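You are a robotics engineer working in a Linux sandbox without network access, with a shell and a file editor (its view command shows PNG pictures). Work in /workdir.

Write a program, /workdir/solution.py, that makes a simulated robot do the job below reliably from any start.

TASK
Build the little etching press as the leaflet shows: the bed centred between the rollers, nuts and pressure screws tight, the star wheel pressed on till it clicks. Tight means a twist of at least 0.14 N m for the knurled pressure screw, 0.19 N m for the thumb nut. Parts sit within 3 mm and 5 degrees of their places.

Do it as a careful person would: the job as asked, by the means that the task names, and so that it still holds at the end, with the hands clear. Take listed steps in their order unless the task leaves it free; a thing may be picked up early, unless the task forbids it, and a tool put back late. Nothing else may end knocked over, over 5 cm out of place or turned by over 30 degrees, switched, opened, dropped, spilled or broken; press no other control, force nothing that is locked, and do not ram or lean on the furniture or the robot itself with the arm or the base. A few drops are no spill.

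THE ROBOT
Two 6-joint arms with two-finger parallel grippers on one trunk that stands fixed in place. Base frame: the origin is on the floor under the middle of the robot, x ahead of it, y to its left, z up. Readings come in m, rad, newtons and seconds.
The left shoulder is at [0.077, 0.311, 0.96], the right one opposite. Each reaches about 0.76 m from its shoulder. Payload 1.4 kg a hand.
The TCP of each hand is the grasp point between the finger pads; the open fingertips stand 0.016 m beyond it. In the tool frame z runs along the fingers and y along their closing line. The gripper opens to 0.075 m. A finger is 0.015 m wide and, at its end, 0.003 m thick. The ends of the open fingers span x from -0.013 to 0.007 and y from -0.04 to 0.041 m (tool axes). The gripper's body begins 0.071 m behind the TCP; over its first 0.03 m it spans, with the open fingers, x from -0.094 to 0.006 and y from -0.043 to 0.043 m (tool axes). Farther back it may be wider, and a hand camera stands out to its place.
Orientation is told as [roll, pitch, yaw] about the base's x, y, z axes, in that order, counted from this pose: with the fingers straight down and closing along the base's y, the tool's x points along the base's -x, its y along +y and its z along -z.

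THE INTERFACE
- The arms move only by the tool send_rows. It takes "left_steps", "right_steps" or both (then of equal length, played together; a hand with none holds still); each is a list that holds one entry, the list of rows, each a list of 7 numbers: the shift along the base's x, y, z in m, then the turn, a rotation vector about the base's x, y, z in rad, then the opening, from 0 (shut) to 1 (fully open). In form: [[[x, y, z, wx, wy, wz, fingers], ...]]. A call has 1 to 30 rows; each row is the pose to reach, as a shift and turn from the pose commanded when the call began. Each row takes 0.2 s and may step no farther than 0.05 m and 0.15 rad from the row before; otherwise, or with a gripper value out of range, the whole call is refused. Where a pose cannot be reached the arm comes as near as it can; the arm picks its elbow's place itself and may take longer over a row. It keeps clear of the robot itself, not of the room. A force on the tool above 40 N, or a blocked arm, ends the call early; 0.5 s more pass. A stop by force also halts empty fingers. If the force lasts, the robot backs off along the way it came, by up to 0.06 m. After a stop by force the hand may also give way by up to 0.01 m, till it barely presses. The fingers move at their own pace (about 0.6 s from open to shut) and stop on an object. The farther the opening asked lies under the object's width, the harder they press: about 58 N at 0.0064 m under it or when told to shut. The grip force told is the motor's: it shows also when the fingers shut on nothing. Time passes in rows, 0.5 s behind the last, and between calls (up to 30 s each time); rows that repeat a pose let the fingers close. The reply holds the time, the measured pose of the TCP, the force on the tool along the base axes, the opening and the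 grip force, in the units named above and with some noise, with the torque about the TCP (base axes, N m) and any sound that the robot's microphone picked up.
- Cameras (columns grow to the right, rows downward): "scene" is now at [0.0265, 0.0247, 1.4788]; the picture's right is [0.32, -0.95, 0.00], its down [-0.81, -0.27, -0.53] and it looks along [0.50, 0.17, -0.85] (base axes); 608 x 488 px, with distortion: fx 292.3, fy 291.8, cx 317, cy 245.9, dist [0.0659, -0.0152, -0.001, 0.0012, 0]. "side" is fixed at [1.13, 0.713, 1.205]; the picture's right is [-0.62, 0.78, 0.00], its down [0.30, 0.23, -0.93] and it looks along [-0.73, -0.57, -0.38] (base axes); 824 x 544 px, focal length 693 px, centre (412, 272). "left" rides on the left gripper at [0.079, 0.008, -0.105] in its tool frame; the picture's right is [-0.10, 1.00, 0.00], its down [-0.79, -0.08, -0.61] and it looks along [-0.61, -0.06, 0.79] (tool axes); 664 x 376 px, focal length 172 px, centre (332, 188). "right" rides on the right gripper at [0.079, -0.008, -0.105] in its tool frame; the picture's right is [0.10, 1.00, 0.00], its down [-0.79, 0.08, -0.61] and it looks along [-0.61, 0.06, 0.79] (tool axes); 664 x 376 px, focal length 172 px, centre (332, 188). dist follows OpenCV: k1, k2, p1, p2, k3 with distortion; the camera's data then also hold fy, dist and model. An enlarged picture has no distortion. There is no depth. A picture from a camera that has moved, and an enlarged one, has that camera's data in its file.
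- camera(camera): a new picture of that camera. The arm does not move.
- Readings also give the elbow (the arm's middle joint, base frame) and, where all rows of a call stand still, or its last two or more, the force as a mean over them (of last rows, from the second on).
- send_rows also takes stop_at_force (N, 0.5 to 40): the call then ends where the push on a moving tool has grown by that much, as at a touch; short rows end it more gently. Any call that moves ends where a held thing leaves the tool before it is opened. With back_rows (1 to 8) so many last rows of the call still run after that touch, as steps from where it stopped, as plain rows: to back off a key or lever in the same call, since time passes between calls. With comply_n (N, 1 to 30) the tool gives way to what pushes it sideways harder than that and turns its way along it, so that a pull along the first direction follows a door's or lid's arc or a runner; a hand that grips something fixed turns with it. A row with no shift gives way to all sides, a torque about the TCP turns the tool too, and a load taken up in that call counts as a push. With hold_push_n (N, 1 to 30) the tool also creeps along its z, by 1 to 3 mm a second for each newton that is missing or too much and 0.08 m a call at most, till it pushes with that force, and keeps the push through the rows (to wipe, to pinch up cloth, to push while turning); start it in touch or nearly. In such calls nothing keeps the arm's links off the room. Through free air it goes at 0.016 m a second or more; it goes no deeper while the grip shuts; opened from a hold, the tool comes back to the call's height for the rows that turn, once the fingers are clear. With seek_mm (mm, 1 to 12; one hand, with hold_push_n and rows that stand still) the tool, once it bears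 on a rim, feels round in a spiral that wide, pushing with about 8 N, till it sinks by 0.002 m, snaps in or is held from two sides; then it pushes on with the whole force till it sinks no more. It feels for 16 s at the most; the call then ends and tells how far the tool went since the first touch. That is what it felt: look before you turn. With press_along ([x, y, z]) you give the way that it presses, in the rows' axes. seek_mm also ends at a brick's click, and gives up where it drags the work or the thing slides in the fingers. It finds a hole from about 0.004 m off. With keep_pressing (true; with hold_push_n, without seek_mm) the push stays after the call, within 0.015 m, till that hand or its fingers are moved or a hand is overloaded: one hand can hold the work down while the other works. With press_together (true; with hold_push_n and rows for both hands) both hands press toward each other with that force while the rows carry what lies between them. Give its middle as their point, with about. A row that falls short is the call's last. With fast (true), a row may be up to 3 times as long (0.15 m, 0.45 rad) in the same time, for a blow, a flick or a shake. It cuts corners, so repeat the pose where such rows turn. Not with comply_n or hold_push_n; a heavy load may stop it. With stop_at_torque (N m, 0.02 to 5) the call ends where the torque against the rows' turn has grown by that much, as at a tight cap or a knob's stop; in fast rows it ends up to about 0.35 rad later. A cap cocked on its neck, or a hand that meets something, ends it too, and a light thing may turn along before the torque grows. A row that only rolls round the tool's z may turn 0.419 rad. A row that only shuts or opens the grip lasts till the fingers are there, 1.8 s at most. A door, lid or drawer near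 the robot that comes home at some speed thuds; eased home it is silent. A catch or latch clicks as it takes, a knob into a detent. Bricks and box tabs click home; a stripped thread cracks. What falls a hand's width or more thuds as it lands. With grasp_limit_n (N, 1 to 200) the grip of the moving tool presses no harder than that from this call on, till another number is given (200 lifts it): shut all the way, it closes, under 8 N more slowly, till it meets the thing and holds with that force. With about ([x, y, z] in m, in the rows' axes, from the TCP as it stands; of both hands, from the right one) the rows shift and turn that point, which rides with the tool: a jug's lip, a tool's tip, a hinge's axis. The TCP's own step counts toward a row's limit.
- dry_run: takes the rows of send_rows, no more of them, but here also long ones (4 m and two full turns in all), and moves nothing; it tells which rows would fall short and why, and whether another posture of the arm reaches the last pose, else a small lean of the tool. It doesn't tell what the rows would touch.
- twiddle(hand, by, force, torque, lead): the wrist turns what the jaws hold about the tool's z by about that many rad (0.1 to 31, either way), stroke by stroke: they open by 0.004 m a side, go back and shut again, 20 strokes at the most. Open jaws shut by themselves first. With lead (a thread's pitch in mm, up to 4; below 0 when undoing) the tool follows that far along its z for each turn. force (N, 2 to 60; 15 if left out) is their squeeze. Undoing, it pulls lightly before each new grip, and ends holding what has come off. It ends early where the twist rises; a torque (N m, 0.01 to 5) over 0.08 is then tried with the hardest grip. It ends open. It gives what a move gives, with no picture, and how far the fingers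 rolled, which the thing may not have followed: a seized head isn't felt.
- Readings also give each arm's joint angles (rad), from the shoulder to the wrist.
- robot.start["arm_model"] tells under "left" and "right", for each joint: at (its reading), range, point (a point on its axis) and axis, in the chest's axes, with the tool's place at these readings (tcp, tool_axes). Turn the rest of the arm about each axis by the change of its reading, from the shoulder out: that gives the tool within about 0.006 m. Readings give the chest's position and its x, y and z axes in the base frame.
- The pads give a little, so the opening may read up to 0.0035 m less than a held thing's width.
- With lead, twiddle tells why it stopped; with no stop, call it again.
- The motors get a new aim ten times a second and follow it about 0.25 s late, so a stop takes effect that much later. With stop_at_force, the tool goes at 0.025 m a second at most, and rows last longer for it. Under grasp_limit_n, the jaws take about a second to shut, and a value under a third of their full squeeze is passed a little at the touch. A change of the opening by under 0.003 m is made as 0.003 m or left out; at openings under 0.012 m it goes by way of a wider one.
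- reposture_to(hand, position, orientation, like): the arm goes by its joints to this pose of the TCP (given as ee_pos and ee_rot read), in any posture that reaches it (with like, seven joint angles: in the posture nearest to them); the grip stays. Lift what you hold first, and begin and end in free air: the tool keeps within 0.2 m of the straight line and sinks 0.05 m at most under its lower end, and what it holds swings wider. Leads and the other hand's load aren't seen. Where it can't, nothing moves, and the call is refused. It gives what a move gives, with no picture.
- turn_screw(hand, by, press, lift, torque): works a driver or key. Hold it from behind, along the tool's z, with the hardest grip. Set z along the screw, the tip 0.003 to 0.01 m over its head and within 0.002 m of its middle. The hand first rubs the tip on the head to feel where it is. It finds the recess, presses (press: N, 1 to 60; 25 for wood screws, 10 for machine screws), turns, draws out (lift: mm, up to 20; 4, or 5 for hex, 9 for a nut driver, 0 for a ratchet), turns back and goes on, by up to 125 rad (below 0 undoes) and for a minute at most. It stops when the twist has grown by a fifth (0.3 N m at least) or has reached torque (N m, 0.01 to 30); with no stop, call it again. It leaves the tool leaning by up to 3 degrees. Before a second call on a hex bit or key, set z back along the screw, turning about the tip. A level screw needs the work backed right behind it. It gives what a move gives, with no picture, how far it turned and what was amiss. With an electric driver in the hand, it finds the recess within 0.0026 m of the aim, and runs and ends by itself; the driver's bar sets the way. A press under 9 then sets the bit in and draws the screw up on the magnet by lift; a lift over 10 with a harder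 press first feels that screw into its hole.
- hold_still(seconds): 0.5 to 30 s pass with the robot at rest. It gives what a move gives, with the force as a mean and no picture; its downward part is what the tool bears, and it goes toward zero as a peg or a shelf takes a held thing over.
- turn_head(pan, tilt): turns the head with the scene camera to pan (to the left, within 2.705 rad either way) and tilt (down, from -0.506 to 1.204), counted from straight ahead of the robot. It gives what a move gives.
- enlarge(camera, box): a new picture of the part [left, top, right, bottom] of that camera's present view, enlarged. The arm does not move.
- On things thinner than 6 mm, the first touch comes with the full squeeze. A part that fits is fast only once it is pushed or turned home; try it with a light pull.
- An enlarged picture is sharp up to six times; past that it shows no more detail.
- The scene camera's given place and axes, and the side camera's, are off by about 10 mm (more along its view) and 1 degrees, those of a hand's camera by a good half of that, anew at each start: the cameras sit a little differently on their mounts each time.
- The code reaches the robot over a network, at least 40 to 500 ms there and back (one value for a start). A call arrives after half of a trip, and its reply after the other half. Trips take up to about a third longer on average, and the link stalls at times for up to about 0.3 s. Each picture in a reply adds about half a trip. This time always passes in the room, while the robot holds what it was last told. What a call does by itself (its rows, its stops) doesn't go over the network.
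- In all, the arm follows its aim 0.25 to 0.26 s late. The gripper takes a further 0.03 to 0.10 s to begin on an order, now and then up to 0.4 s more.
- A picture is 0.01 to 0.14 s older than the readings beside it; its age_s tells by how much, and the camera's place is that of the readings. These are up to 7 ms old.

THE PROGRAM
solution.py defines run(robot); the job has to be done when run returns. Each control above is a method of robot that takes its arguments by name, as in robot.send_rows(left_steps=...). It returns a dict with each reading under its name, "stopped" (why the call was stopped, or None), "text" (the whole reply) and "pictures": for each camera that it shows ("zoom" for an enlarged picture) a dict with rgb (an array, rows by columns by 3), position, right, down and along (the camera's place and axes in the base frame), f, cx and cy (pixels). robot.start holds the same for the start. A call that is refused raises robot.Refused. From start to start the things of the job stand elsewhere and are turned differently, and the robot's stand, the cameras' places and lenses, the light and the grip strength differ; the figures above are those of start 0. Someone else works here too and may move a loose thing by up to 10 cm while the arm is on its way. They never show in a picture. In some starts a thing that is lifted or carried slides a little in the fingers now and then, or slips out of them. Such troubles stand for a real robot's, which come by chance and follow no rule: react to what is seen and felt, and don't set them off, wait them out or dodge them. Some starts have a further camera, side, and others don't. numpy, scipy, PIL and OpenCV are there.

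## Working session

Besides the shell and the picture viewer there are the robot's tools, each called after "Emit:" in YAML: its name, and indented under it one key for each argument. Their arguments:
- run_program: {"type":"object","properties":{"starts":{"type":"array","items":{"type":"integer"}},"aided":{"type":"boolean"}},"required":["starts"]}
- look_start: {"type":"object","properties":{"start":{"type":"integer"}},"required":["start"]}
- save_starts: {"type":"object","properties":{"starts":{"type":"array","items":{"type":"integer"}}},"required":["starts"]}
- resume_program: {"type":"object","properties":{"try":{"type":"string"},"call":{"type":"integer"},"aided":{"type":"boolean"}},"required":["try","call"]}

Start 0 reads:
time_s: 0.0
left_ee_pos: [0.257, 0.458, 1.0294]
left_ee_rot: [0.01, 0.0, 0.004]
left_contact_force: [-0.4, -0.7, 0.4]
left_moment: [-0.01, 0.01, 0.01]
left_gripper_width: 0.0749
left_grasp_force: 0.0
left_joint angles: [-0.574, 0.072, 0.0, 1.553, 1.51, 1.58, -0.571]
left_elbow: [0.093, 0.3212, 1.223]
right_ee_pos: [0.2641, -0.4608, 1.0271]
right_ee_rot: [-0.005, 0.0, -0.012]
right_contact_force: [1.1, -0.2, 0.2]
right_moment: [-0.01, -0.05, -0.03]
right_gripper_width: 0.0749
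right_grasp_force: 0.0
right_joint angles: [-0.574, 0.103, 0.0, 1.531, 1.506, 1.576, -0.562]
right_elbow: [0.0989, -0.3249, 1.2231]
chest position: [0.0002, -0.0002, 0.9599]
chest axes: [[1.0, 0.0, 0.0], [0.0, 1.0, 0.0], [0.0, 0.0, 1.0]]
head pan, tilt: [0.328, 1.016]
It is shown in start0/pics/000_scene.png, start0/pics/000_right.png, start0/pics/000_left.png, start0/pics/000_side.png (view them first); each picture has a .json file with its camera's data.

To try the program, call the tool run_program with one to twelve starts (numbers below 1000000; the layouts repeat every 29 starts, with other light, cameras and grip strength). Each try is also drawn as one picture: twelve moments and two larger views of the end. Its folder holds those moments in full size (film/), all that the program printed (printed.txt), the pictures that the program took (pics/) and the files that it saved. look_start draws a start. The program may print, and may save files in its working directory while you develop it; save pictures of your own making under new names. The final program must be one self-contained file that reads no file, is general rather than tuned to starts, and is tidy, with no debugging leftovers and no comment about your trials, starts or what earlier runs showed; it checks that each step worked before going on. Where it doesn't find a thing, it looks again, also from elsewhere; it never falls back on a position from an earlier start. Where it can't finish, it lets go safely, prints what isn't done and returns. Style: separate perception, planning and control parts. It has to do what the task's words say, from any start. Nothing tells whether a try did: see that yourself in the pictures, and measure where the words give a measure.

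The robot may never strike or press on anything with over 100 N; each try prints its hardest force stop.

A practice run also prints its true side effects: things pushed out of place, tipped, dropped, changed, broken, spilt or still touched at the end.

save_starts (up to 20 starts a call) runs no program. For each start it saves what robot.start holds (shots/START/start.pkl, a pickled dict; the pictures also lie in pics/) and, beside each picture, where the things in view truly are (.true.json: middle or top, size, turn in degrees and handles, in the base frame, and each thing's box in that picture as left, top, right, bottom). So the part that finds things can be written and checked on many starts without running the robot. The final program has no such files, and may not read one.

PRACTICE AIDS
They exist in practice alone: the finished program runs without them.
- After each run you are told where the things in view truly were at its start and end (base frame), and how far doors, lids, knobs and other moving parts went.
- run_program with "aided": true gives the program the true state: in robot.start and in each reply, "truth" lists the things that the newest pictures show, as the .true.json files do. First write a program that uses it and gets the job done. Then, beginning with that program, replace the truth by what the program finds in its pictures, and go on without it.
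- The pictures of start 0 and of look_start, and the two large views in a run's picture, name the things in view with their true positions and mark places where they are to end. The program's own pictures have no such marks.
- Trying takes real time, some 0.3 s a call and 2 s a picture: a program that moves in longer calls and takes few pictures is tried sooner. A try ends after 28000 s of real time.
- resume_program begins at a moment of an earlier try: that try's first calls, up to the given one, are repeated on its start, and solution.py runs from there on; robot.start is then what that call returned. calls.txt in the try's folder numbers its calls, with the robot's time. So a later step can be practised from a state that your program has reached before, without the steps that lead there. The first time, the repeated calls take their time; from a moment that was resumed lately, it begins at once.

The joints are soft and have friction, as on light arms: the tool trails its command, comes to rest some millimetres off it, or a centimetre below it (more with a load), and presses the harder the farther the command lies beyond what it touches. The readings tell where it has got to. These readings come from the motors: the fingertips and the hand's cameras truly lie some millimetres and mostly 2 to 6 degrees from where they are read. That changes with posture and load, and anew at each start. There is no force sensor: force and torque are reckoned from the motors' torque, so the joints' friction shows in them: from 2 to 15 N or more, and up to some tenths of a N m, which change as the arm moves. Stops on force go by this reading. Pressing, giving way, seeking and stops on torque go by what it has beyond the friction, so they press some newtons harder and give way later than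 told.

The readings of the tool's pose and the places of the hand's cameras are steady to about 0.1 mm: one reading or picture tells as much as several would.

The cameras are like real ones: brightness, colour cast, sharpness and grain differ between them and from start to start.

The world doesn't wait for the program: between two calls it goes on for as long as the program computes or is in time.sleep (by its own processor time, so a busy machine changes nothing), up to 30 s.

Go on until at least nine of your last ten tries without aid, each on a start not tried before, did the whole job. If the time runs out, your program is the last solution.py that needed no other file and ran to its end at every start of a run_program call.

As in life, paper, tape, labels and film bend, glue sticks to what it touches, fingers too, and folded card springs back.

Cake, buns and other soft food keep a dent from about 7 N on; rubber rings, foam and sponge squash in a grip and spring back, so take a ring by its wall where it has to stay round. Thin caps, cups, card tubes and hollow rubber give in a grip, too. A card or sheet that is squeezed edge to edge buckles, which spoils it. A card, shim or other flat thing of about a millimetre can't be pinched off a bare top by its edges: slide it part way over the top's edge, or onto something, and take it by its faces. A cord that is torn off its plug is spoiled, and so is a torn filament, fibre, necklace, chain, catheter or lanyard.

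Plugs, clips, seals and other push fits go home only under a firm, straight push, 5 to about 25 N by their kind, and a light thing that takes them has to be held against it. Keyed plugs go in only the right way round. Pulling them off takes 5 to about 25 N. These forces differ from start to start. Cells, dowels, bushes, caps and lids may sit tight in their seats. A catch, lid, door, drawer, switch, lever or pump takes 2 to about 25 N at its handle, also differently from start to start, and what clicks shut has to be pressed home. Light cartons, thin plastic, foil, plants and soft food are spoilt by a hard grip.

```bash
cd /workdir; ls -laR . | head -60; nproc; free -g; python3 -c "import cv2, scipy, numpy; print(cv2.__version__, scipy.__version__, numpy.__version__)"; pip list 2>/dev/null
```

```text
.:
total 16
drwxr-xr-x  4 agent agent 4096 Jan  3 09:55 .
drwxr-xr-x 22 root  root  4096 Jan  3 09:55 ..
drwxr-xr-x  2 agent agent 4096 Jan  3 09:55 pics
drwxr-xr-x  3 agent agent 4096 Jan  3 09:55 start0

./pics:
total 8
drwxr-xr-x 2 agent agent 4096 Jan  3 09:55 .
drwxr-xr-x 4 agent agent 4096 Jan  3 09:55 ..

./start0:
total 12
drwxr-xr-x 3 agent agent 4096 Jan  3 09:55 .
drwxr-xr-x 4 agent agent 4096 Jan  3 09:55 ..
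drwxr-xr-x 2 agent agent 4096 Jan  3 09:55 pics

./start0/pics:
total 1972
drwxr-xr-x 2 agent agent   4096 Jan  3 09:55 .
drwxr-xr-x 3 agent agent   4096 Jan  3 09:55 ..
-rw-r--r-- 1 agent agent    197 Jan  1  1970 000_left.json
-rw-r--r-- 1 agent agent 423672 Jan  1  1970 000_left.png
-rw-r--r-- 1 agent agent    198 Jan  1  1970 000_right.json
-rw-r--r-- 1 agent agent 376647 Jan  1  1970 000_right.png
-rw-r--r-- 1 agent agent    276 Jan  1  1970 000_scene.json
-rw-r--r-- 1 agent agent 462430 Jan  1  1970 000_scene.png
-rw-r--r-- 1 agent agent    193 Jan  1  1970 000_side.json
-rw-r--r-- 1 agent agent 727593 Jan  1  1970 000_side.png
2
               total        used        free      shared  buff/cache   available
Mem:               3           0           3           0           0           3
Swap:              0           0           0
4.12.0 1.16.1 2.3.5
```

View /workdir/start0/pics/000_scene.png

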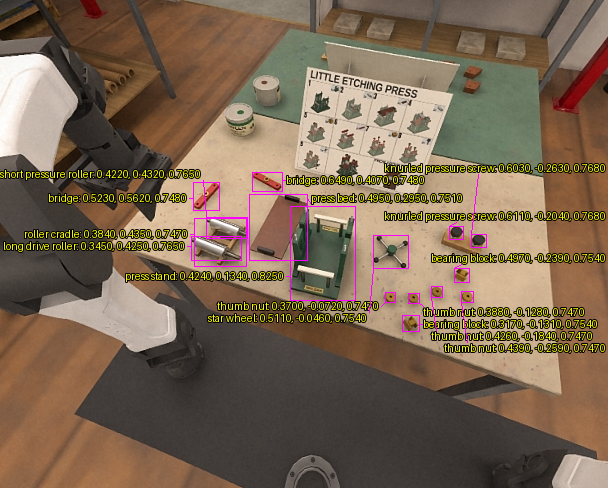

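View /workdir/start0/pics/000_side.png

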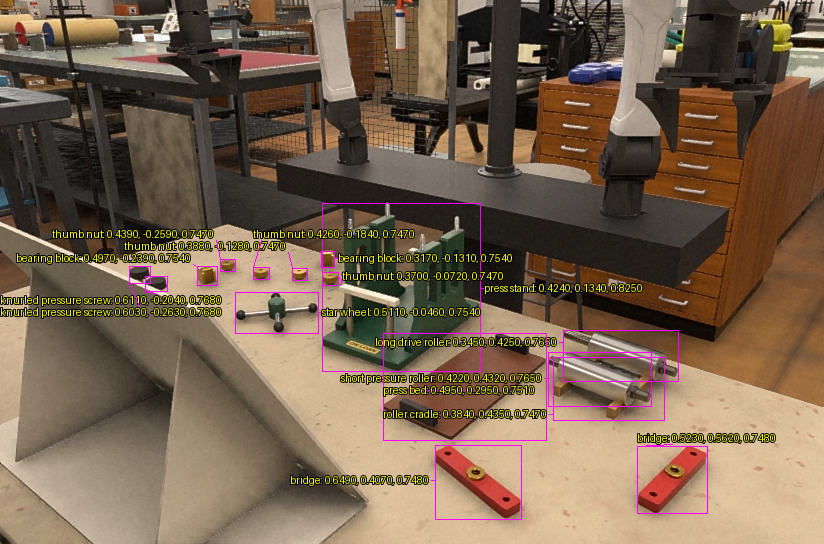

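View /workdir/start0/pics/000_left.png

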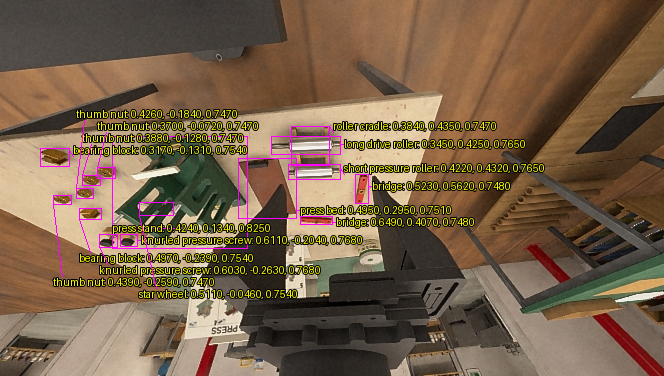

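View /workdir/start0/pics/000_right.png

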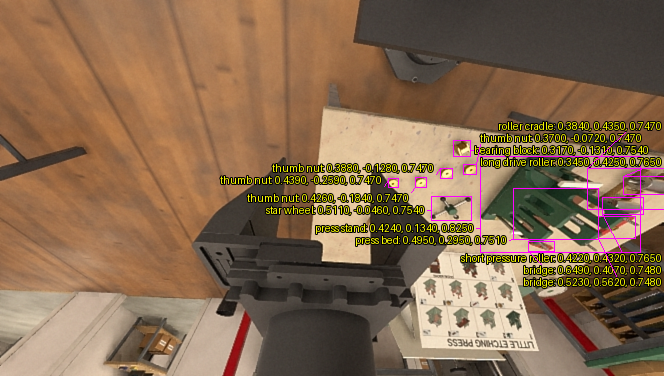

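```bash
cd /workdir; cat start0/pics/*.json; cat > solution.py <<'E'
import pickle
def run(robot):
    s=robot.start
    print({k:(v if k not in('pictures',) else list(v)) for k,v in s.items()})
    print([m for m in dir(robot) if not m.startswith('_')])
    for box in ([295,60,455,190],[300,80,380,140],[370,85,450,145],[295,125,375,185],[365,130,445,190],[280,200,370,305],[185,165,315,275],[365,215,495,340]):
        r=robot.enlarge(camera='scene',box=box)
        print(r['text'])
        print({k:v for k,v in r['pictures']['zoom'].items() if k!='rgb'}, r['pictures']['zoom']['rgb'].shape)
    for box in ([310,195,490,375],[380,320,720,525],[120,245,350,345]):
        r=robot.enlarge(camera='side',box=box)
E
```

```text
{"position": [0.1775, 0.465, 1.1361], "right": [0.0929, 0.9956, 0.0103], "down": [0.7881, -0.0799, 0.6103], "along": [0.6084, -0.0486, -0.792], "f": 172.4, "cx": 332.0, "cy": 188.0, "age_s": 0.032}{"position": [0.1844, -0.4669, 1.133], "right": [-0.0861, 0.9963, -0.0057], "down": [0.7887, 0.0716, 0.6106], "along": [0.6088, 0.048, -0.7919], "f": 172.4, "cx": 332.0, "cy": 188.0, "age_s": 0.025}{"position": [0.0265, 0.0247, 1.4788], "right": [0.3218, -0.9468, 0.0], "down": [-0.8051, -0.2736, -0.5263], "along": [0.4983, 0.1694, -0.8503], "f": 292.3, "cx": 317.0, "cy": 245.9, "fy": 291.8, "dist": [0.0659, -0.0152, -0.001, 0.0012, 0], "model": "radial", "age_s": 0.026}{"position": [1.13, 0.713, 1.205], "right": [-0.6208, 0.784, 0.0], "down": [0.2965, 0.2348, -0.9257], "along": [-0.7257, -0.5747, -0.3782], "f": 693.2, "cx": 412.0, "cy": 272.0, "age_s": 0.109}
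```

Emit:
run_program:
  starts: [0]
  aided: true

```text
start 0: the program ran to its end; ended at 4 s after 11 calls; force stops 0; side effects: none; picture: runs/001_start0/film.png
truly, at the start (base frame, m): press stand middle [0.424, 0.134, 0.825], turned 95.0 degrees; long drive roller middle [0.345, 0.425, 0.765], turned 6.0 degrees; short pressure roller middle [0.422, 0.432, 0.765], turned 167.0 degrees; press bed middle [0.495, 0.295, 0.751], turned -90.0 degrees; bearing block middle [0.317, -0.131, 0.754], turned -45.0 degrees; bridge middle [0.649, 0.407, 0.748], turned -15.0 degrees; bearing block middle [0.497, -0.239, 0.754], turned -16.0 degrees; bridge middle [0.523, 0.562, 0.748], turned 83.0 degrees; knurled pressure screw middle [0.611, -0.204, 0.768], turned -98.0 degrees; thumb nut middle [0.388, -0.128, 0.747], turned -110.0 degrees; thumb nut middle [0.37, -0.072, 0.747], turned -68.0 degrees; knurled pressure screw middle [0.603, -0.263, 0.768], turned -98.0 degrees; thumb nut middle [0.426, -0.184, 0.747], turned -81.0 degrees; thumb nut middle [0.439, -0.259, 0.747], turned -118.0 degrees; star wheel middle [0.511, -0.046, 0.754], turned -39.0 degrees; roller cradle middle [0.384, 0.435, 0.747], turned -94.0 degrees
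truly, at the end (base frame, m): press stand middle [0.424, 0.134, 0.825], turned 95.0 degrees; long drive roller middle [0.345, 0.425, 0.765], turned 6.0 degrees; short pressure roller middle [0.422, 0.432, 0.765], turned 167.0 degrees; press bed middle [0.495, 0.295, 0.751], turned -90.0 degrees; bearing block middle [0.317, -0.131, 0.754], turned -45.0 degrees; bridge middle [0.649, 0.407, 0.748], turned -15.0 degrees; bearing block middle [0.497, -0.239, 0.754], turned -16.0 degrees; bridge middle [0.523, 0.562, 0.748], turned 83.0 degrees; knurled pressure screw middle [0.611, -0.204, 0.768], turned -98.0 degrees; thumb nut middle [0.388, -0.128, 0.747], turned -110.0 degrees; thumb nut middle [0.37, -0.072, 0.747], turned -68.0 degrees; knurled pressure screw middle [0.603, -0.263, 0.768], turned -98.0 degrees; thumb nut middle [0.426, -0.184, 0.747], turned -81.0 degrees; thumb nut middle [0.439, -0.259, 0.747], turned -118.0 degrees; star wheel middle [0.511, -0.046, 0.754], turned -39.0 degrees; roller cradle middle [0.384, 0.435, 0.747], turned -94.0 degrees
264, -0.4607, 0.0671], 'tool_axes': [[-0.9999, 0.012, 0.0007], [0.012, 0.9999, -0.0052], [-0.0008, -0.0052, -1.0]]}}}
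['Refused', 'start']
3.84 times; it has an f, cx and cy of its own
{'position': array([0.0265, 0.0247, 1.4788]), 'right': array([ 0.3218, -0.9468,  0.    ]), 'down': array([-0.8051, -0.2736, -0.5263]), 'along': array([ 0.4983,  0.1694, -0.8503]), 'f': 1122.4, 'cx': 85.7, 'cy': 697.3, 'age_s': 0.04} (486, 608, 3)
7.69 times; it has an f, cx and cy of its own
{'position': array([0.0265, 0.0247, 1.4788]), 'right': array([ 0.3218, -0.9468,  0.    ]), 'down': array([-0.8051, -0.2736, -0.5263]), 'along': array([ 0.4983,  0.1694, -0.8503]), 'f': 2247.4, 'cx': 129.9, 'cy': 1271.5, 'age_s': 0.044} (486, 608, 3)
7.75 times; it has an f, cx and cy of its own
{'position': array([0.0265, 0.0247, 1.4788]), 'right': array([ 0.3218, -0.9468,  0.    ]), 'down': array([-0.8051, -0.2736, -0.5263]), 'along': array([ 0.4983,  0.1694, -0.8503]), 'f': 2265.8, 'cx': -401.3, 'cy': 1238.0, 'age_s': 0.042} (486, 608, 3)
7.64 times; it has an f, cx and cy of its own
{'position': array([0.0265, 0.0247, 1.4788]), 'right': array([ 0.3218, -0.9468,  0.    ]), 'down': array([-0.8051, -0.2736, -0.5263]), 'along': array([ 0.4983,  0.1694, -0.8503]), 'f': 2233.8, 'cx': 167.7, 'cy': 931.9, 'age_s': 0.04} (486, 608, 3)
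7.73 times; it has an f, cx and cy of its own
{'position': array([0.0265, 0.0247, 1.4788]), 'right': array([ 0.3218, -0.9468,  0.    ]), 'down': array([-0.8051, -0.2736, -0.5263]), 'along': array([ 0.4983,  0.1694, -0.8503]), 'f': 2258.8, 'cx': -366.0, 'cy': 898.8, 'age_s': 0.015} (486, 608, 3)
4.63 times; it has an f, cx and cy of its own
{'position': array([0.0265, 0.0247, 1.4788]), 'right': array([ 0.3218, -0.9468,  0.    ]), 'down': array([-0.8051, -0.2736, -0.5263]), 'along': array([ 0.4983,  0.1694, -0.8503]), 'f': 1354.6, 'cx': 267.2, 'cy': 212.6, 'age_s': 0.02} (486, 608, 3)
4.43 times; it has an f, cx and cy of its own
{'position': array([0.0265, 0.0247, 1.4788]), 'right': array([ 0.3218, -0.9468,  0.    ]), 'down': array([-0.8051, -0.2736, -0.5263]), 'along': array([ 0.4983,  0.1694, -0.8503]), 'f': 1295.3, 'cx': 597.5, 'cy': 357.1, 'age_s': 0.028} (486, 608, 3)
3.91 times; it has an f, cx and cy of its own
{'position': array([0.0265, 0.0247, 1.4788]), 'right': array([ 0.3218, -0.9468,  0.    ]), 'down': array([-0.8051, -0.2736, -0.5263]), 'along': array([ 0.4983,  0.1694, -0.8503]), 'f': 1142.6, 'cx': -128.8, 'cy': 120.5, 'age_s': 0.022} (486, 608, 3)
```

Emit:
save_starts:
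  starts: [0,1,2,3,4,5,6,7,8,9,10,11,12,13,14,15,16,17,18,19]

```text
shots/0: start.pkl, pics/000_scene.true.json, pics/000_right.true.json, pics/000_left.true.json, pics/000_side.true.json
shots/1: start.pkl, pics/000_scene.true.json, pics/000_right.true.json, pics/000_left.true.json, pics/000_side.true.json
shots/2: start.pkl, pics/000_scene.true.json, pics/000_right.true.json, pics/000_left.true.json, pics/000_side.true.json
shots/3: start.pkl, pics/000_scene.true.json, pics/000_right.true.json, pics/000_left.true.json, pics/000_side.true.json
shots/4: start.pkl, pics/000_scene.true.json, pics/000_right.true.json, pics/000_left.true.json, pics/000_side.true.json
shots/5: start.pkl, pics/000_scene.true.json, pics/000_right.true.json, pics/000_left.true.json, pics/000_side.true.json
shots/6: start.pkl, pics/000_scene.true.json, pics/000_right.true.json, pics/000_left.true.json, pics/000_side.true.json
shots/7: start.pkl, pics/000_scene.true.json, pics/000_right.true.json, pics/000_left.true.json, pics/000_side.true.json
shots/8: start.pkl, pics/000_scene.true.json, pics/000_right.true.json, pics/000_left.true.json, pics/000_side.true.json
shots/9: start.pkl, pics/000_scene.true.json, pics/000_right.true.json, pics/000_left.true.json, pics/000_side.true.json
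shots/10: start.pkl, pics/000_scene.true.json, pics/000_right.true.json, pics/000_left.true.json, pics/000_side.true.json
shots/11: start.pkl, pics/000_scene.true.json, pics/000_right.true.json, pics/000_left.true.json, pics/000_side.true.json
shots/12: start.pkl, pics/000_scene.true.json, pics/000_right.true.json, pics/000_left.true.json, pics/000_side.true.json
shots/13: start.pkl, pics/000_scene.true.json, pics/000_right.true.json, pics/000_left.true.json, pics/000_side.true.json
shots/14: start.pkl, pics/000_scene.true.json, pics/000_right.true.json, pics/000_left.true.json, pics/000_side.true.json
shots/15: start.pkl, pics/000_scene.true.json, pics/000_right.true.json, pics/000_left.true.json, pics/000_side.true.json
shots/16: start.pkl, pics/000_scene.true.json, pics/000_right.true.json, pics/000_left.true.json, pics/000_side.true.json
shots/17: start.pkl, pics/000_scene.true.json, pics/000_right.true.json, pics/000_left.true.json, pics/000_side.true.json
shots/18: start.pkl, pics/000_scene.true.json, pics/000_right.true.json, pics/000_left.true.json, pics/000_side.true.json
shots/19: start.pkl, pics/000_scene.true.json, pics/000_right.true.json, pics/000_left.true.json, pics/000_side.true.json
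```

```bash
cd /workdir; ls -R runs | head -60; cat runs/001_start0/printed.txt | head -c 14000; cat runs/001_start0/calls.txt
```

```text
runs:
001_start0

runs/001_start0:
calls.txt
film
film.png
pics
printed.txt
solution.py

runs/001_start0/film:
00_0s.png
01_0s.png
02_0s.png
03_0s.png
04_0s.png
05_0s.png
06_4s.png
07_4s.png
08_4s.png
09_4s.png
10_4s.png
11_4s.png

runs/001_start0/pics:
000_left.json
000_left.png
000_right.json
000_right.png
000_scene.json
000_scene.png
000_side.json
000_side.png
001_zoom.json
001_zoom.png
002_zoom.json
002_zoom.png
003_zoom.json
003_zoom.png
004_zoom.json
004_zoom.png
005_zoom.json
005_zoom.png
006_zoom.json
006_zoom.png
007_zoom.json
007_zoom.png
008_zoom.json
008_zoom.png
009_zoom.json
009_zoom.png
010_zoom.json
010_zoom.png
011_zoom.json
011_zoom.png
{'stopped': None, 'text': 'time_s: 0.0\nleft_ee_pos: [0.257, 0.458, 1.0294]\nleft_ee_rot: [0.01, 0.0, 0.004]\nleft_contact_force: [-0.4, -0.7, 0.4]\nleft_moment: [-0.01, 0.01, 0.01]\nleft_gripper_width: 0.0749\nleft_grasp_force: 0.0\nleft_joint angles: [-0.574, 0.072, 0.0, 1.553, 1.51, 1.58, -0.571]\nleft_elbow: [0.093, 0.3212, 1.223]\nright_ee_pos: [0.2641, -0.4608, 1.0271]\nright_ee_rot: [-0.005, 0.0, -0.012]\nright_contact_force: [1.1, -0.2, 0.2]\nright_moment: [-0.01, -0.05, -0.03]\nright_gripper_width: 0.0749\nright_grasp_force: 0.0\nright_joint angles: [-0.574, 0.103, 0.0, 1.531, 1.506, 1.576, -0.562]\nright_elbow: [0.0989, -0.3249, 1.2231]\nchest position: [0.0002, -0.0002, 0.9599]\nchest axes: [[1.0, 0.0, 0.0], [0.0, 1.0, 0.0], [0.0, 0.0, 1.0]]\nhead pan, tilt: [0.328, 1.016]', 'time_s': 0.0, 'left_ee_pos': [0.257, 0.458, 1.0294], 'left_ee_rot': [0.01, 0.0, 0.004], 'left_contact_force': [-0.4, -0.7, 0.4], 'left_moment': [-0.01, 0.01, 0.01], 'left_gripper_width': 0.0749, 'left_grasp_force':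 0.0, 'left_joint angles': [-0.574, 0.072, 0.0, 1.553, 1.51, 1.58, -0.571], 'left_elbow': [0.093, 0.3212, 1.223], 'right_ee_pos': [0.2641, -0.4608, 1.0271], 'right_ee_rot': [-0.005, 0.0, -0.012], 'right_contact_force': [1.1, -0.2, 0.2], 'right_moment': [-0.01, -0.05, -0.03], 'right_gripper_width': 0.0749, 'right_grasp_force': 0.0, 'right_joint angles': [-0.574, 0.103, 0.0, 1.531, 1.506, 1.576, -0.562], 'right_elbow': [0.0989, -0.3249, 1.2231], 'chest position': [0.0002, -0.0002, 0.9599], 'chest axes': [[1.0, 0.0, 0.0], [0.0, 1.0, 0.0], [0.0, 0.0, 1.0]], 'head pan, tilt': [0.328, 1.016], 'truth': [{'name': 'press stand', 'centre': [0.424, 0.134, 0.825], 'size': [0.132, 0.224, 0.17], 'yaw': 95.0, 'tilt': 0, 'foot_top_z': [0.74, 0.91]}, {'name': 'long drive roller', 'centre': [0.345, 0.425, 0.765], 'size': [0.036, 0.036, 0.156], 'yaw': 6.0, 'tilt': 90, 'foot_top_z': [0.747, 0.783]}, {'name': 'short pressure roller', 'centre': [0.422, 0.432, 0.765], 'size': [0.036, 0.036, 0.132], 'yaw': 167.0, 'tilt': 90, 'foot_top_z': [0.747, 0.783]}, {'name': 'press bed', 'centre': [0.495, 0.295, 0.751], 'size': [0.101, 0.22, 0.022], 'yaw': -90.0, 'tilt': 0, 'foot_top_z': [0.74, 0.762]}, {'name': 'bearing block', 'centre': [0.317, -0.131, 0.754], 'size': [0.023, 0.026, 0.028], 'yaw': -45.0, 'tilt': 0, 'foot_top_z': [0.74, 0.767]}, {'name': 'bridge', 'centre': [0.649, 0.407, 0.748], 'size': [0.022, 0.11, 0.016], 'yaw': -15.0, 'tilt': 0, 'foot_top_z': [0.74, 0.756]}, {'name': 'bearing block', 'centre': [0.497, -0.239, 0.754], 'size': [0.023, 0.026, 0.028], 'yaw': -16.0, 'tilt': 0, 'foot_top_z': [0.74, 0.767]}, {'name': 'bridge', 'centre': [0.523, 0.562, 0.748], 'size': [0.022, 0.11, 0.016], 'yaw': 83.0, 'tilt': 0, 'foot_top_z': [0.74, 0.756]}, {'name': 'knurled pressure screw', 'centre': [0.611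, -0.204, 0.768], 'size': [0.029, 0.029, 0.051], 'yaw': -98.0, 'tilt': 0, 'foot_top_z': [0.742, 0.793]}, {'name': 'thumb nut', 'centre': [0.388, -0.128, 0.747], 'size': [0.026, 0.026, 0.015], 'yaw': -110.0, 'tilt': 0, 'foot_top_z': [0.74, 0.755]}, {'name': 'thumb nut', 'centre': [0.37, -0.072, 0.747], 'size': [0.026, 0.026, 0.015], 'yaw': -68.0, 'tilt': 0, 'foot_top_z': [0.74, 0.755]}, {'name': 'knurled pressure screw', 'centre': [0.603, -0.263, 0.768], 'size': [0.029, 0.029, 0.051], 'yaw': -98.0, 'tilt': 0, 'foot_top_z': [0.742, 0.793]}, {'name': 'thumb nut', 'centre': [0.426, -0.184, 0.747], 'size': [0.026, 0.026, 0.015], 'yaw': -81.0, 'tilt': 0, 'foot_top_z': [0.74, 0.755]}, {'name': 'thumb nut', 'centre': [0.439, -0.259, 0.747], 'size': [0.026, 0.026, 0.015], 'yaw': -118.0, 'tilt': 0, 'foot_top_z': [0.74, 0.755]}, {'name': 'star wheel', 'centre': [0.511, -0.046, 0.754], 'size': [0.124, 0.124, 0.027], 'yaw': -39.0, 'tilt': 0, 'foot_top_z': [0.74, 0.767]}, {'name': 'roller cradle', 'centre': [0.384, 0.435, 0.747], 'size': [0.082, 0.14, 0.014], 'yaw': -94.0, 'tilt': 0, 'foot_top_z': [0.74, 0.754]}], 'pictures': ['scene', 'right', 'left', 'side'], 'arm_model': {'left': {'at': [-0.57509, 0.07243, 0.0, 1.55352, 1.51041, 1.58005, -0.5709], 'range': [[-2.58309, 3.01942], [-1.53589, 2.05949], [0.0, 0.0], [0.03491, 3.05433], [-1.53589, 1.53589], [0.03491, 3.10669], [-2.05949, 2.05949]], 'point': [[0.06, 0.3, -0.0409], [0.0768, 0.3109, 0.0], [0.0768, 0.3109, 0.0], [0.0928, 0.3212, 0.2633], [0.3009, 0.4561, 0.3097], [0.3343, 0.4778, 0.236], [0.3012, 0.4567, 0.2004]], 'axis': [[0.0, 0.0, -1.0], [-0.5439, 0.8392, 0.0], [0.0, 0.0, 0.0], [-0.5439, 0.8392, 0.0], [-0.5439, 0.8392, 0.0], [0.8392, 0.5438, 0.0054], [0.0005, -0.0107, 0.9999]], 'slides': [False, False, False, False, False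, False, False], 'tcp': [0.2571, 0.4579, 0.0695], 'tool_axes': [[-1.0, -0.0041, 0.0005], [-0.0041, 0.9999, 0.0107], [-0.0005, 0.0107, -0.9999]]}, 'right': {'at': [-0.57369, 0.10245, 0.0, 1.5303, 1.50674, 1.57568, -0.56182], 'range': [[-2.58309, 3.01942], [-1.53589, 2.05949], [0.0, 0.0], [0.03491, 3.05433], [-1.53589, 1.53589], [0.03491, 3.10669], [-2.05949, 2.05949]], 'point': [[0.06, -0.3, -0.0409], [0.0768, -0.3108, 0.0], [0.0768, -0.3108, 0.0], [0.0995, -0.3255, 0.2626], [0.308, -0.4602, 0.3073], [0.3413, -0.4818, 0.2334], [0.3081, -0.4605, 0.198]], 'axis': [[0.0, 0.0, 1.0], [0.5428, 0.8399, 0.0], [0.0, 0.0, 0.0], [0.5428, 0.8399, 0.0], [0.5428, 0.8399, 0.0], [-0.8399, 0.5428, -0.0022], [-0.0008, -0.0052, -1.0]], 'slides': [False, False, False, False, False, False, False], 'tcp': [0.264, -0.4607, 0.0671], 'tool_axes': [[-0.9999, 0.012, 0.0007], [0.012, 0.9999, -0.0052], [-0.0008, -0.0052, -1.0]]}}}
['Refused', 'start']
3.84 times; it has an f, cx and cy of its own
{'position': array([0.0265, 0.0247, 1.4788]), 'right': array([ 0.3218, -0.9468,  0.    ]), 'down': array([-0.8051, -0.2736, -0.5263]), 'along': array([ 0.4983,  0.1694, -0.8503]), 'f': 1122.4, 'cx': 85.7, 'cy': 697.3, 'age_s': 0.04} (486, 608, 3)
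7.69 times; it has an f, cx and cy of its own
{'position': array([0.0265, 0.0247, 1.4788]), 'right': array([ 0.3218, -0.9468,  0.    ]), 'down': array([-0.8051, -0.2736, -0.5263]), 'along': array([ 0.4983,  0.1694, -0.8503]), 'f': 2247.4, 'cx': 129.9, 'cy': 1271.5, 'age_s': 0.044} (486, 608, 3)
7.75 times; it has an f, cx and cy of its own
{'position': array([0.0265, 0.0247, 1.4788]), 'right': array([ 0.3218, -0.9468,  0.    ]), 'down': array([-0.8051, -0.2736, -0.5263]), 'along': array([ 0.4983,  0.1694, -0.8503]), 'f': 2265.8, 'cx': -401.3, 'cy': 1238.0, 'age_s': 0.042} (486, 608, 3)
7.64 times; it has an f, cx and cy of its own
{'position': array([0.0265, 0.0247, 1.4788]), 'right': array([ 0.3218, -0.9468,  0.    ]), 'down': array([-0.8051, -0.2736, -0.5263]), 'along': array([ 0.4983,  0.1694, -0.8503]), 'f': 2233.8, 'cx': 167.7, 'cy': 931.9, 'age_s': 0.04} (486, 608, 3)
7.73 times; it has an f, cx and cy of its own
{'position': array([0.0265, 0.0247, 1.4788]), 'right': array([ 0.3218, -0.9468,  0.    ]), 'down': array([-0.8051, -0.2736, -0.5263]), 'along': array([ 0.4983,  0.1694, -0.8503]), 'f': 2258.8, 'cx': -366.0, 'cy': 898.8, 'age_s': 0.015} (486, 608, 3)
4.63 times; it has an f, cx and cy of its own
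{'position': array([0.0265, 0.0247, 1.4788]), 'right': array([ 0.3218, -0.9468,  0.    ]), 'down': array([-0.8051, -0.2736, -0.5263]), 'along': array([ 0.4983,  0.1694, -0.8503]), 'f': 1354.6, 'cx': 267.2, 'cy': 212.6, 'age_s': 0.02} (486, 608, 3)
4.43 times; it has an f, cx and cy of its own
{'position': array([0.0265, 0.0247, 1.4788]), 'right': array([ 0.3218, -0.9468,  0.    ]), 'down': array([-0.8051, -0.2736, -0.5263]), 'along': array([ 0.4983,  0.1694, -0.8503]), 'f': 1295.3, 'cx': 597.5, 'cy': 357.1, 'age_s': 0.028} (486, 608, 3)
3.91 times; it has an f, cx and cy of its own
{'position': array([0.0265, 0.0247, 1.4788]), 'right': array([ 0.3218, -0.9468,  0.    ]), 'down': array([-0.8051, -0.2736, -0.5263]), 'along': array([ 0.4983,  0.1694, -0.8503]), 'f': 1142.6, 'cx': -128.8, 'cy': 120.5, 'age_s': 0.022} (486, 608, 3)
1 0.2 s enlarge
2 0.6 s enlarge
3 0.9 s enlarge
4 1.2 s enlarge
5 1.6 s enlarge
6 1.9 s enlarge
7 2.3 s enlarge
8 2.6 s enlarge
9 3.0 s enlarge
10 3.4 s enlarge
11 3.8 s enlarge
```

View /workdir/runs/001_start0/film.png

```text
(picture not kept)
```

```bash
cd /workdir; mkdir -p dev/v; cat > dev/mont.py <<'E'
import sys, cv2, numpy as np
def mont(ims, cols, out, w=None, labels=None):
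    ims=[cv2.imread(i) if isinstance(i,str) else i for i in ims]
    if w: ims=[cv2.resize(i,(w,int(i.shape[0]*w/i.shape[1])),interpolation=cv2.INTER_AREA if w<i.shape[1] else cv2.INTER_CUBIC) for i in ims]
    H=max(i.shape[0] for i in ims); W=max(i.shape[1] for i in ims)
    rows=(len(ims)+cols-1)//cols
    M=np.zeros((rows*H,cols*W,3),np.uint8)
    for k,i in enumerate(ims):
        r,c=divmod(k,cols); M[r*H:r*H+i.shape[0],c*W:c*W+i.shape[1]]=i
        if labels: cv2.putText(M,str(labels[k]),(c*W+4,r*H+16),0,0.5,(0,255,255),1)
    cv2.imwrite(out,M)
if __name__=='__main__':
    import os
    mont(sys.argv[4:],int(sys.argv[2]),sys.argv[1],int(sys.argv[3]),[os.path.basename(p)[:-4] for p in sys.argv[4:]])
E
P=runs/001_start0/pics; python3 dev/mont.py dev/v/a.png 2 760 $P/00{2,3,4,5}_zoom.png;  python3 dev/mont.py dev/v/b.png 2 760 $P/00{6,7,8}_zoom.png $P/001_zoom.png; python3 dev/mont.py dev/v/c.png 2 824 $P/009_zoom.png $P/010_zoom.png $P/011_zoom.png
```

```text
(no output)
```

View /workdir/dev/v/a.png

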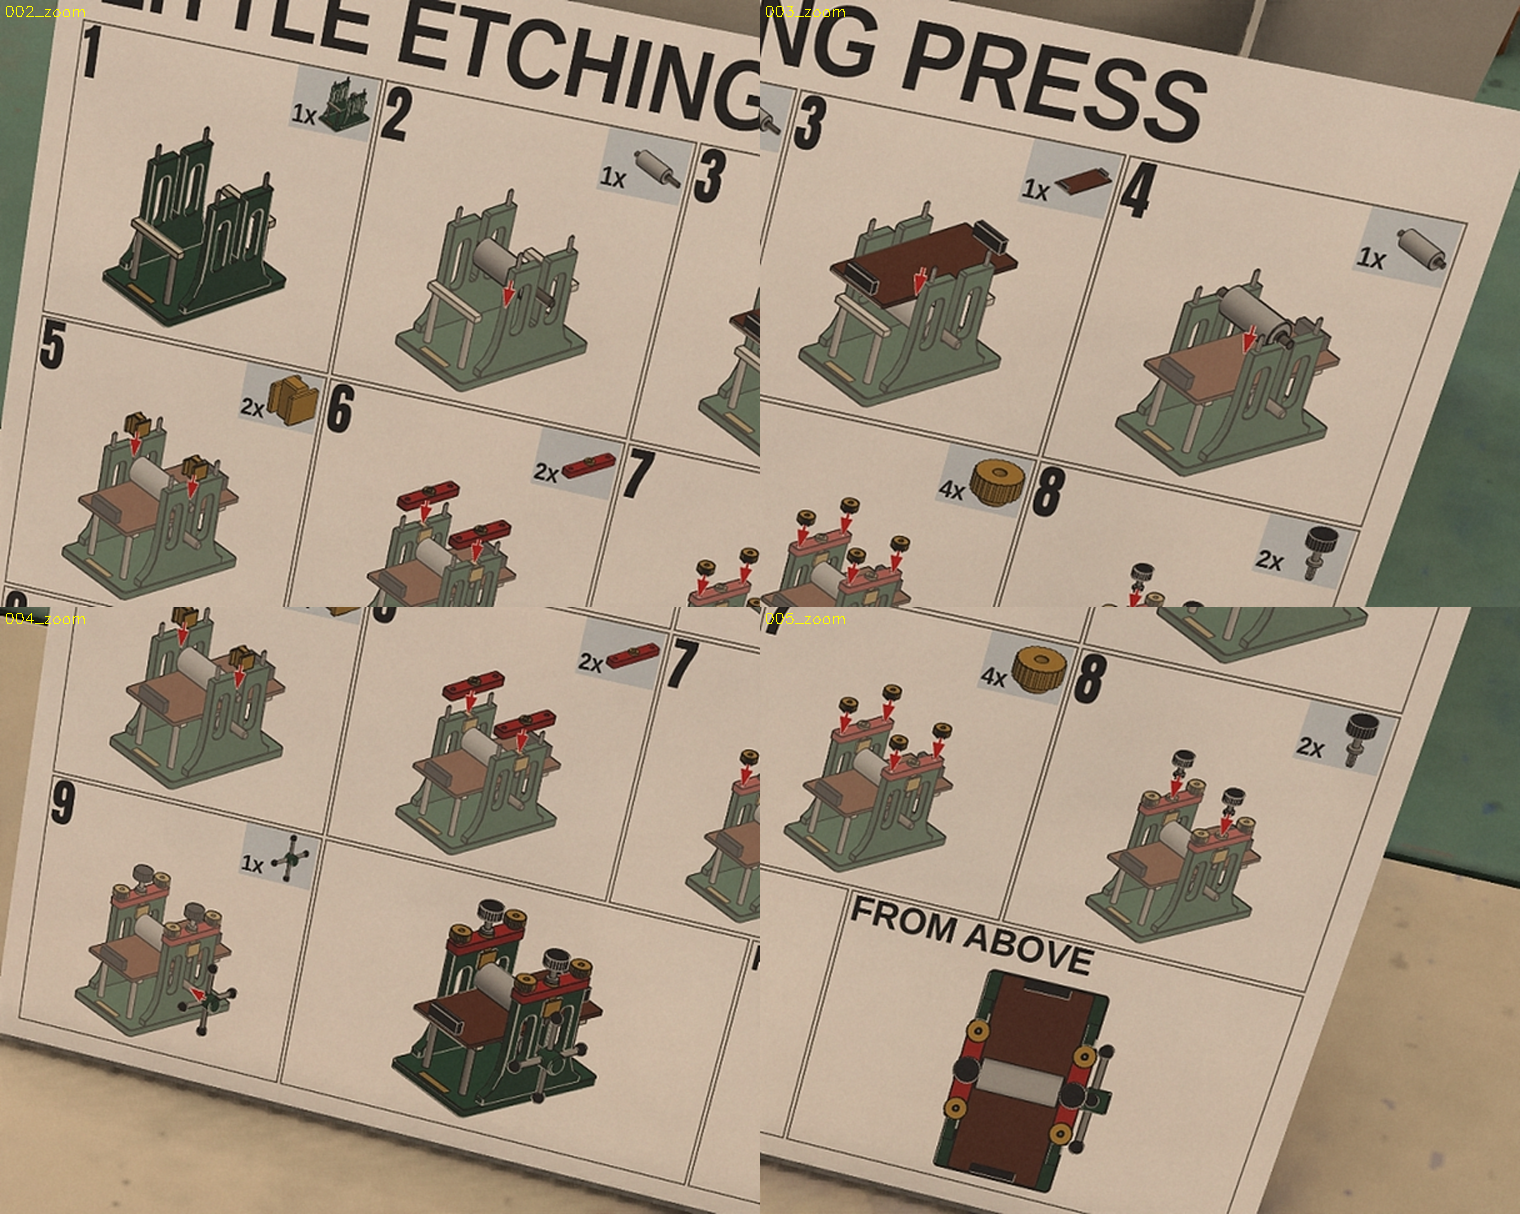

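View /workdir/dev/v/b.png

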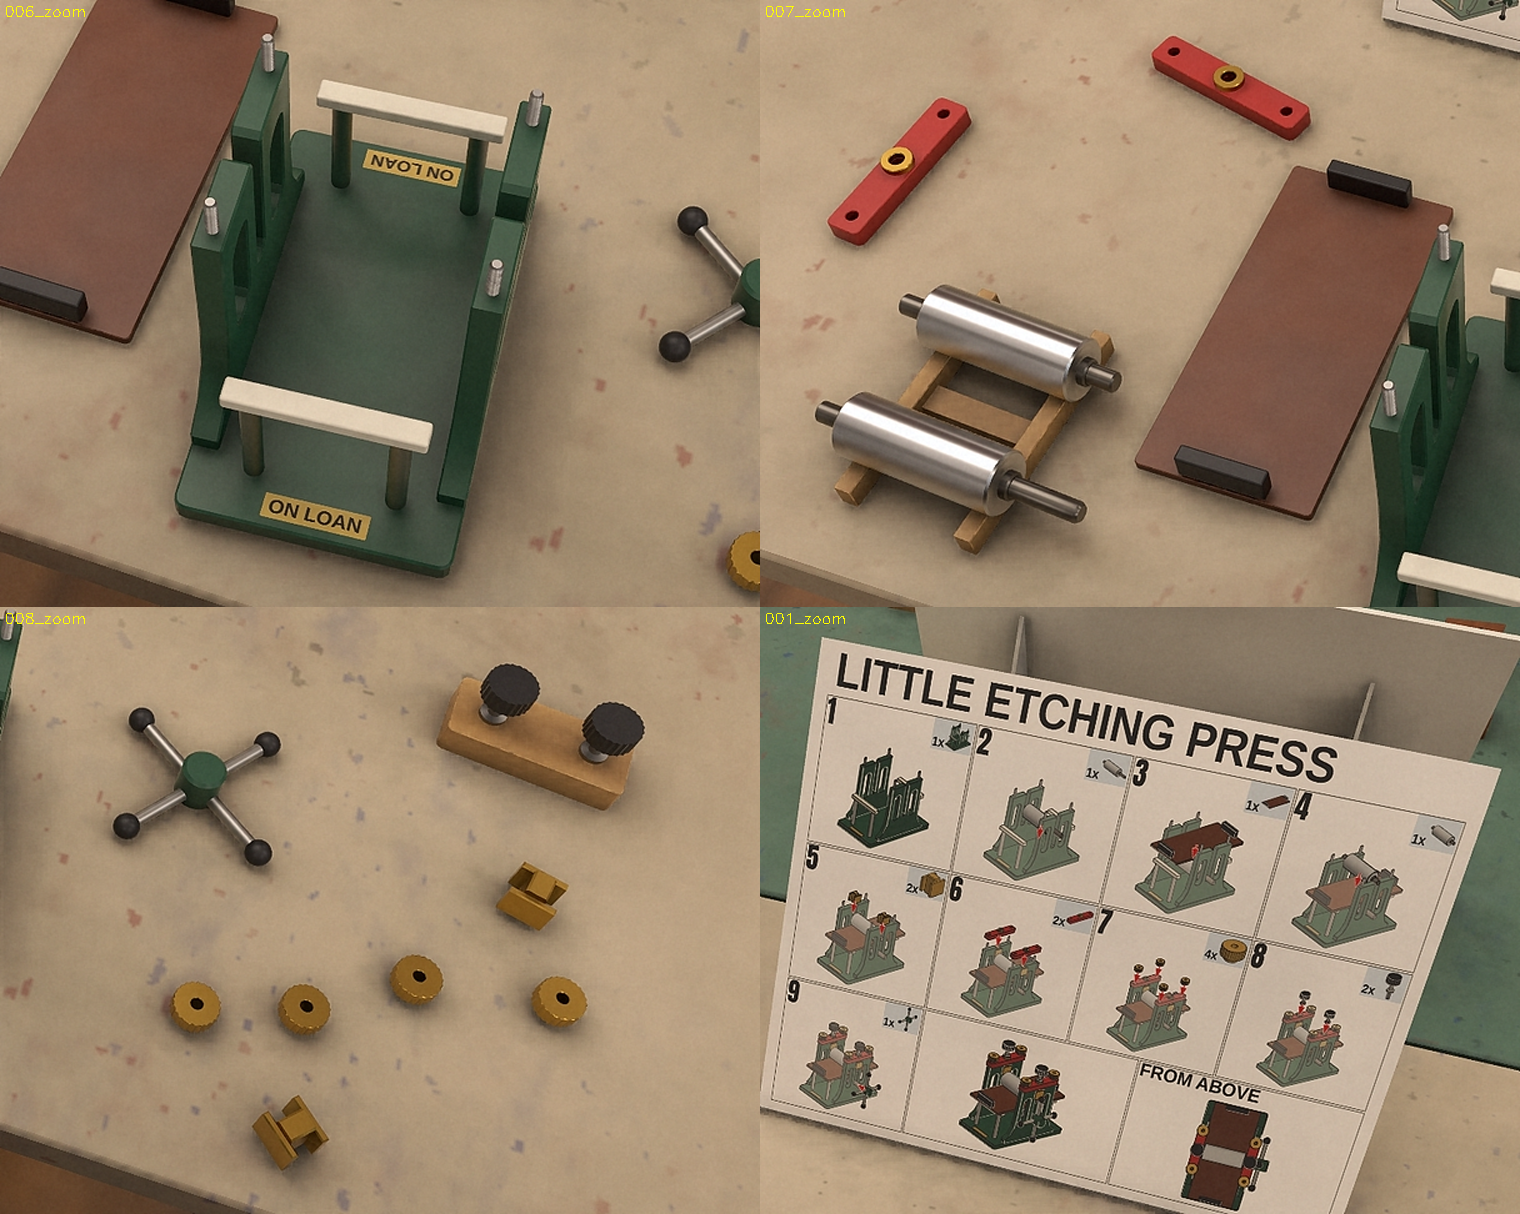

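View /workdir/dev/v/c.png

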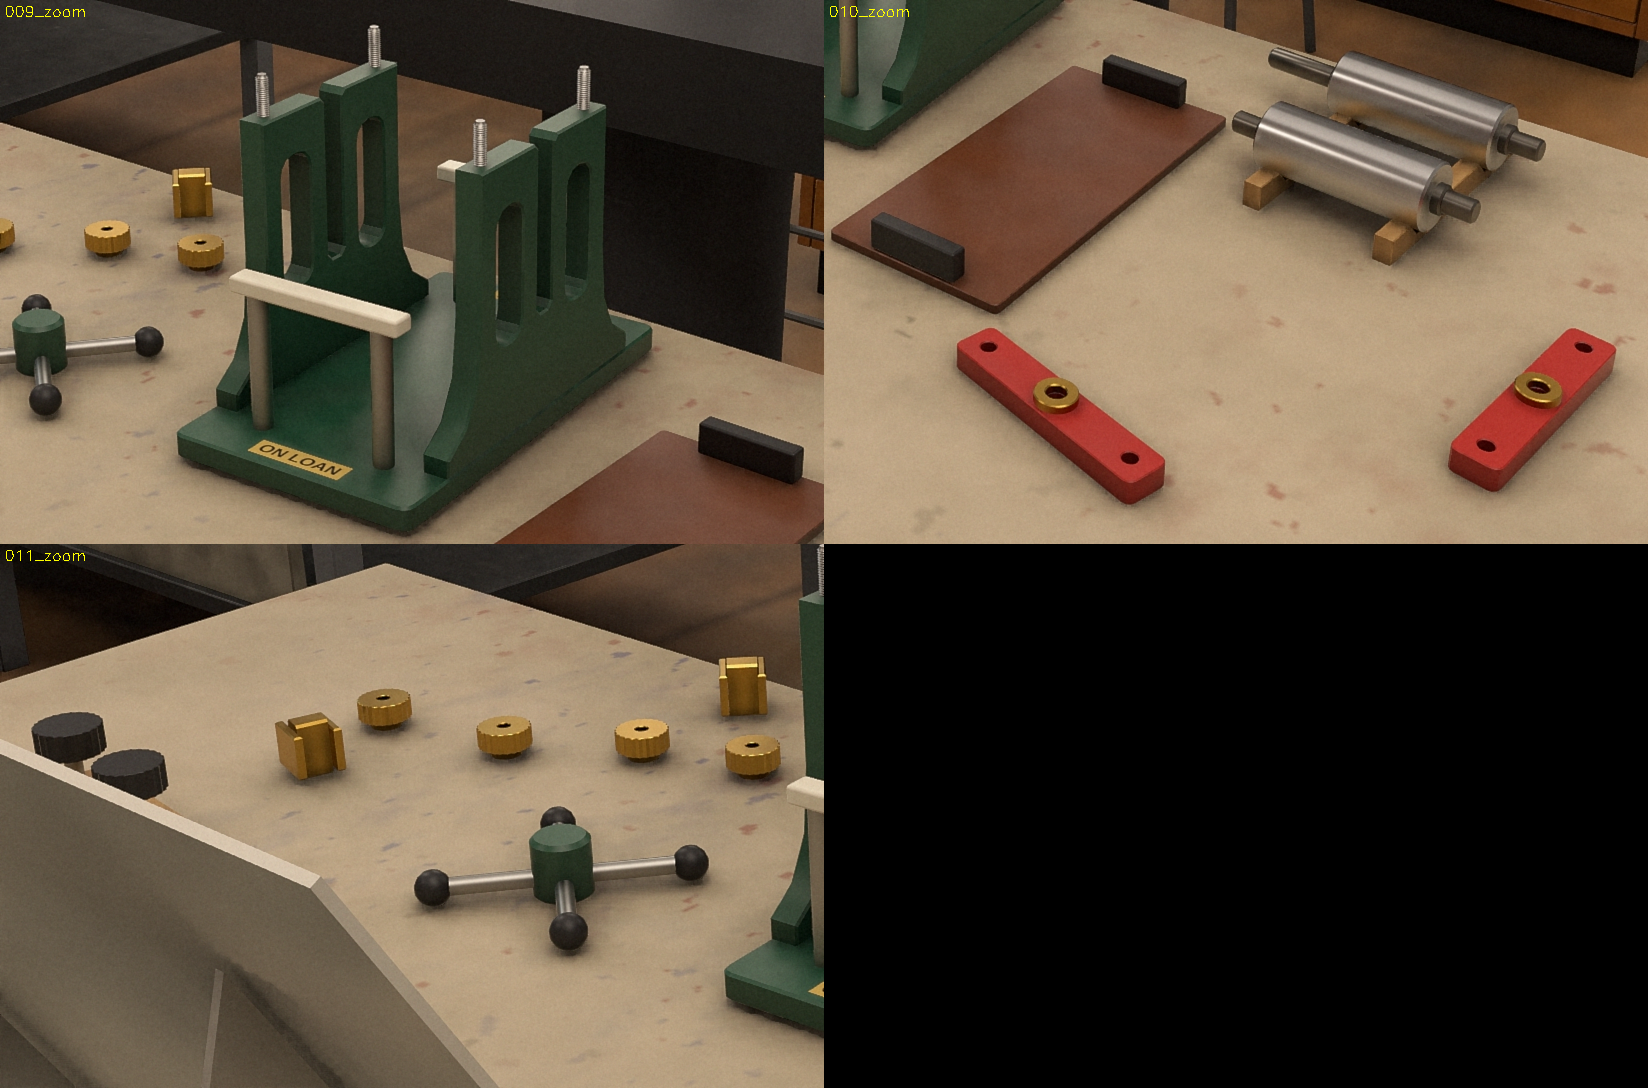

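Emit:
save_starts:
  starts: [20,21,22,23,24,25,26,27,28]

```text
shots/20: start.pkl, pics/000_scene.true.json, pics/000_right.true.json, pics/000_left.true.json, pics/000_side.true.json
shots/21: start.pkl, pics/000_scene.true.json, pics/000_right.true.json, pics/000_left.true.json, pics/000_side.true.json
shots/22: start.pkl, pics/000_scene.true.json, pics/000_right.true.json, pics/000_left.true.json, pics/000_side.true.json
shots/23: start.pkl, pics/000_scene.true.json, pics/000_right.true.json, pics/000_left.true.json, pics/000_side.true.json
shots/24: start.pkl, pics/000_scene.true.json, pics/000_right.true.json, pics/000_left.true.json, pics/000_side.true.json
shots/25: start.pkl, pics/000_scene.true.json, pics/000_right.true.json, pics/000_left.true.json, pics/000_side.true.json
shots/26: start.pkl, pics/000_scene.true.json, pics/000_right.true.json, pics/000_left.true.json, pics/000_side.true.json
shots/27: start.pkl, pics/000_scene.true.json, pics/000_right.true.json, pics/000_left.true.json, pics/000_side.true.json
shots/28: start.pkl, pics/000_scene.true.json, pics/000_right.true.json, pics/000_left.true.json, pics/000_side.true.json
```

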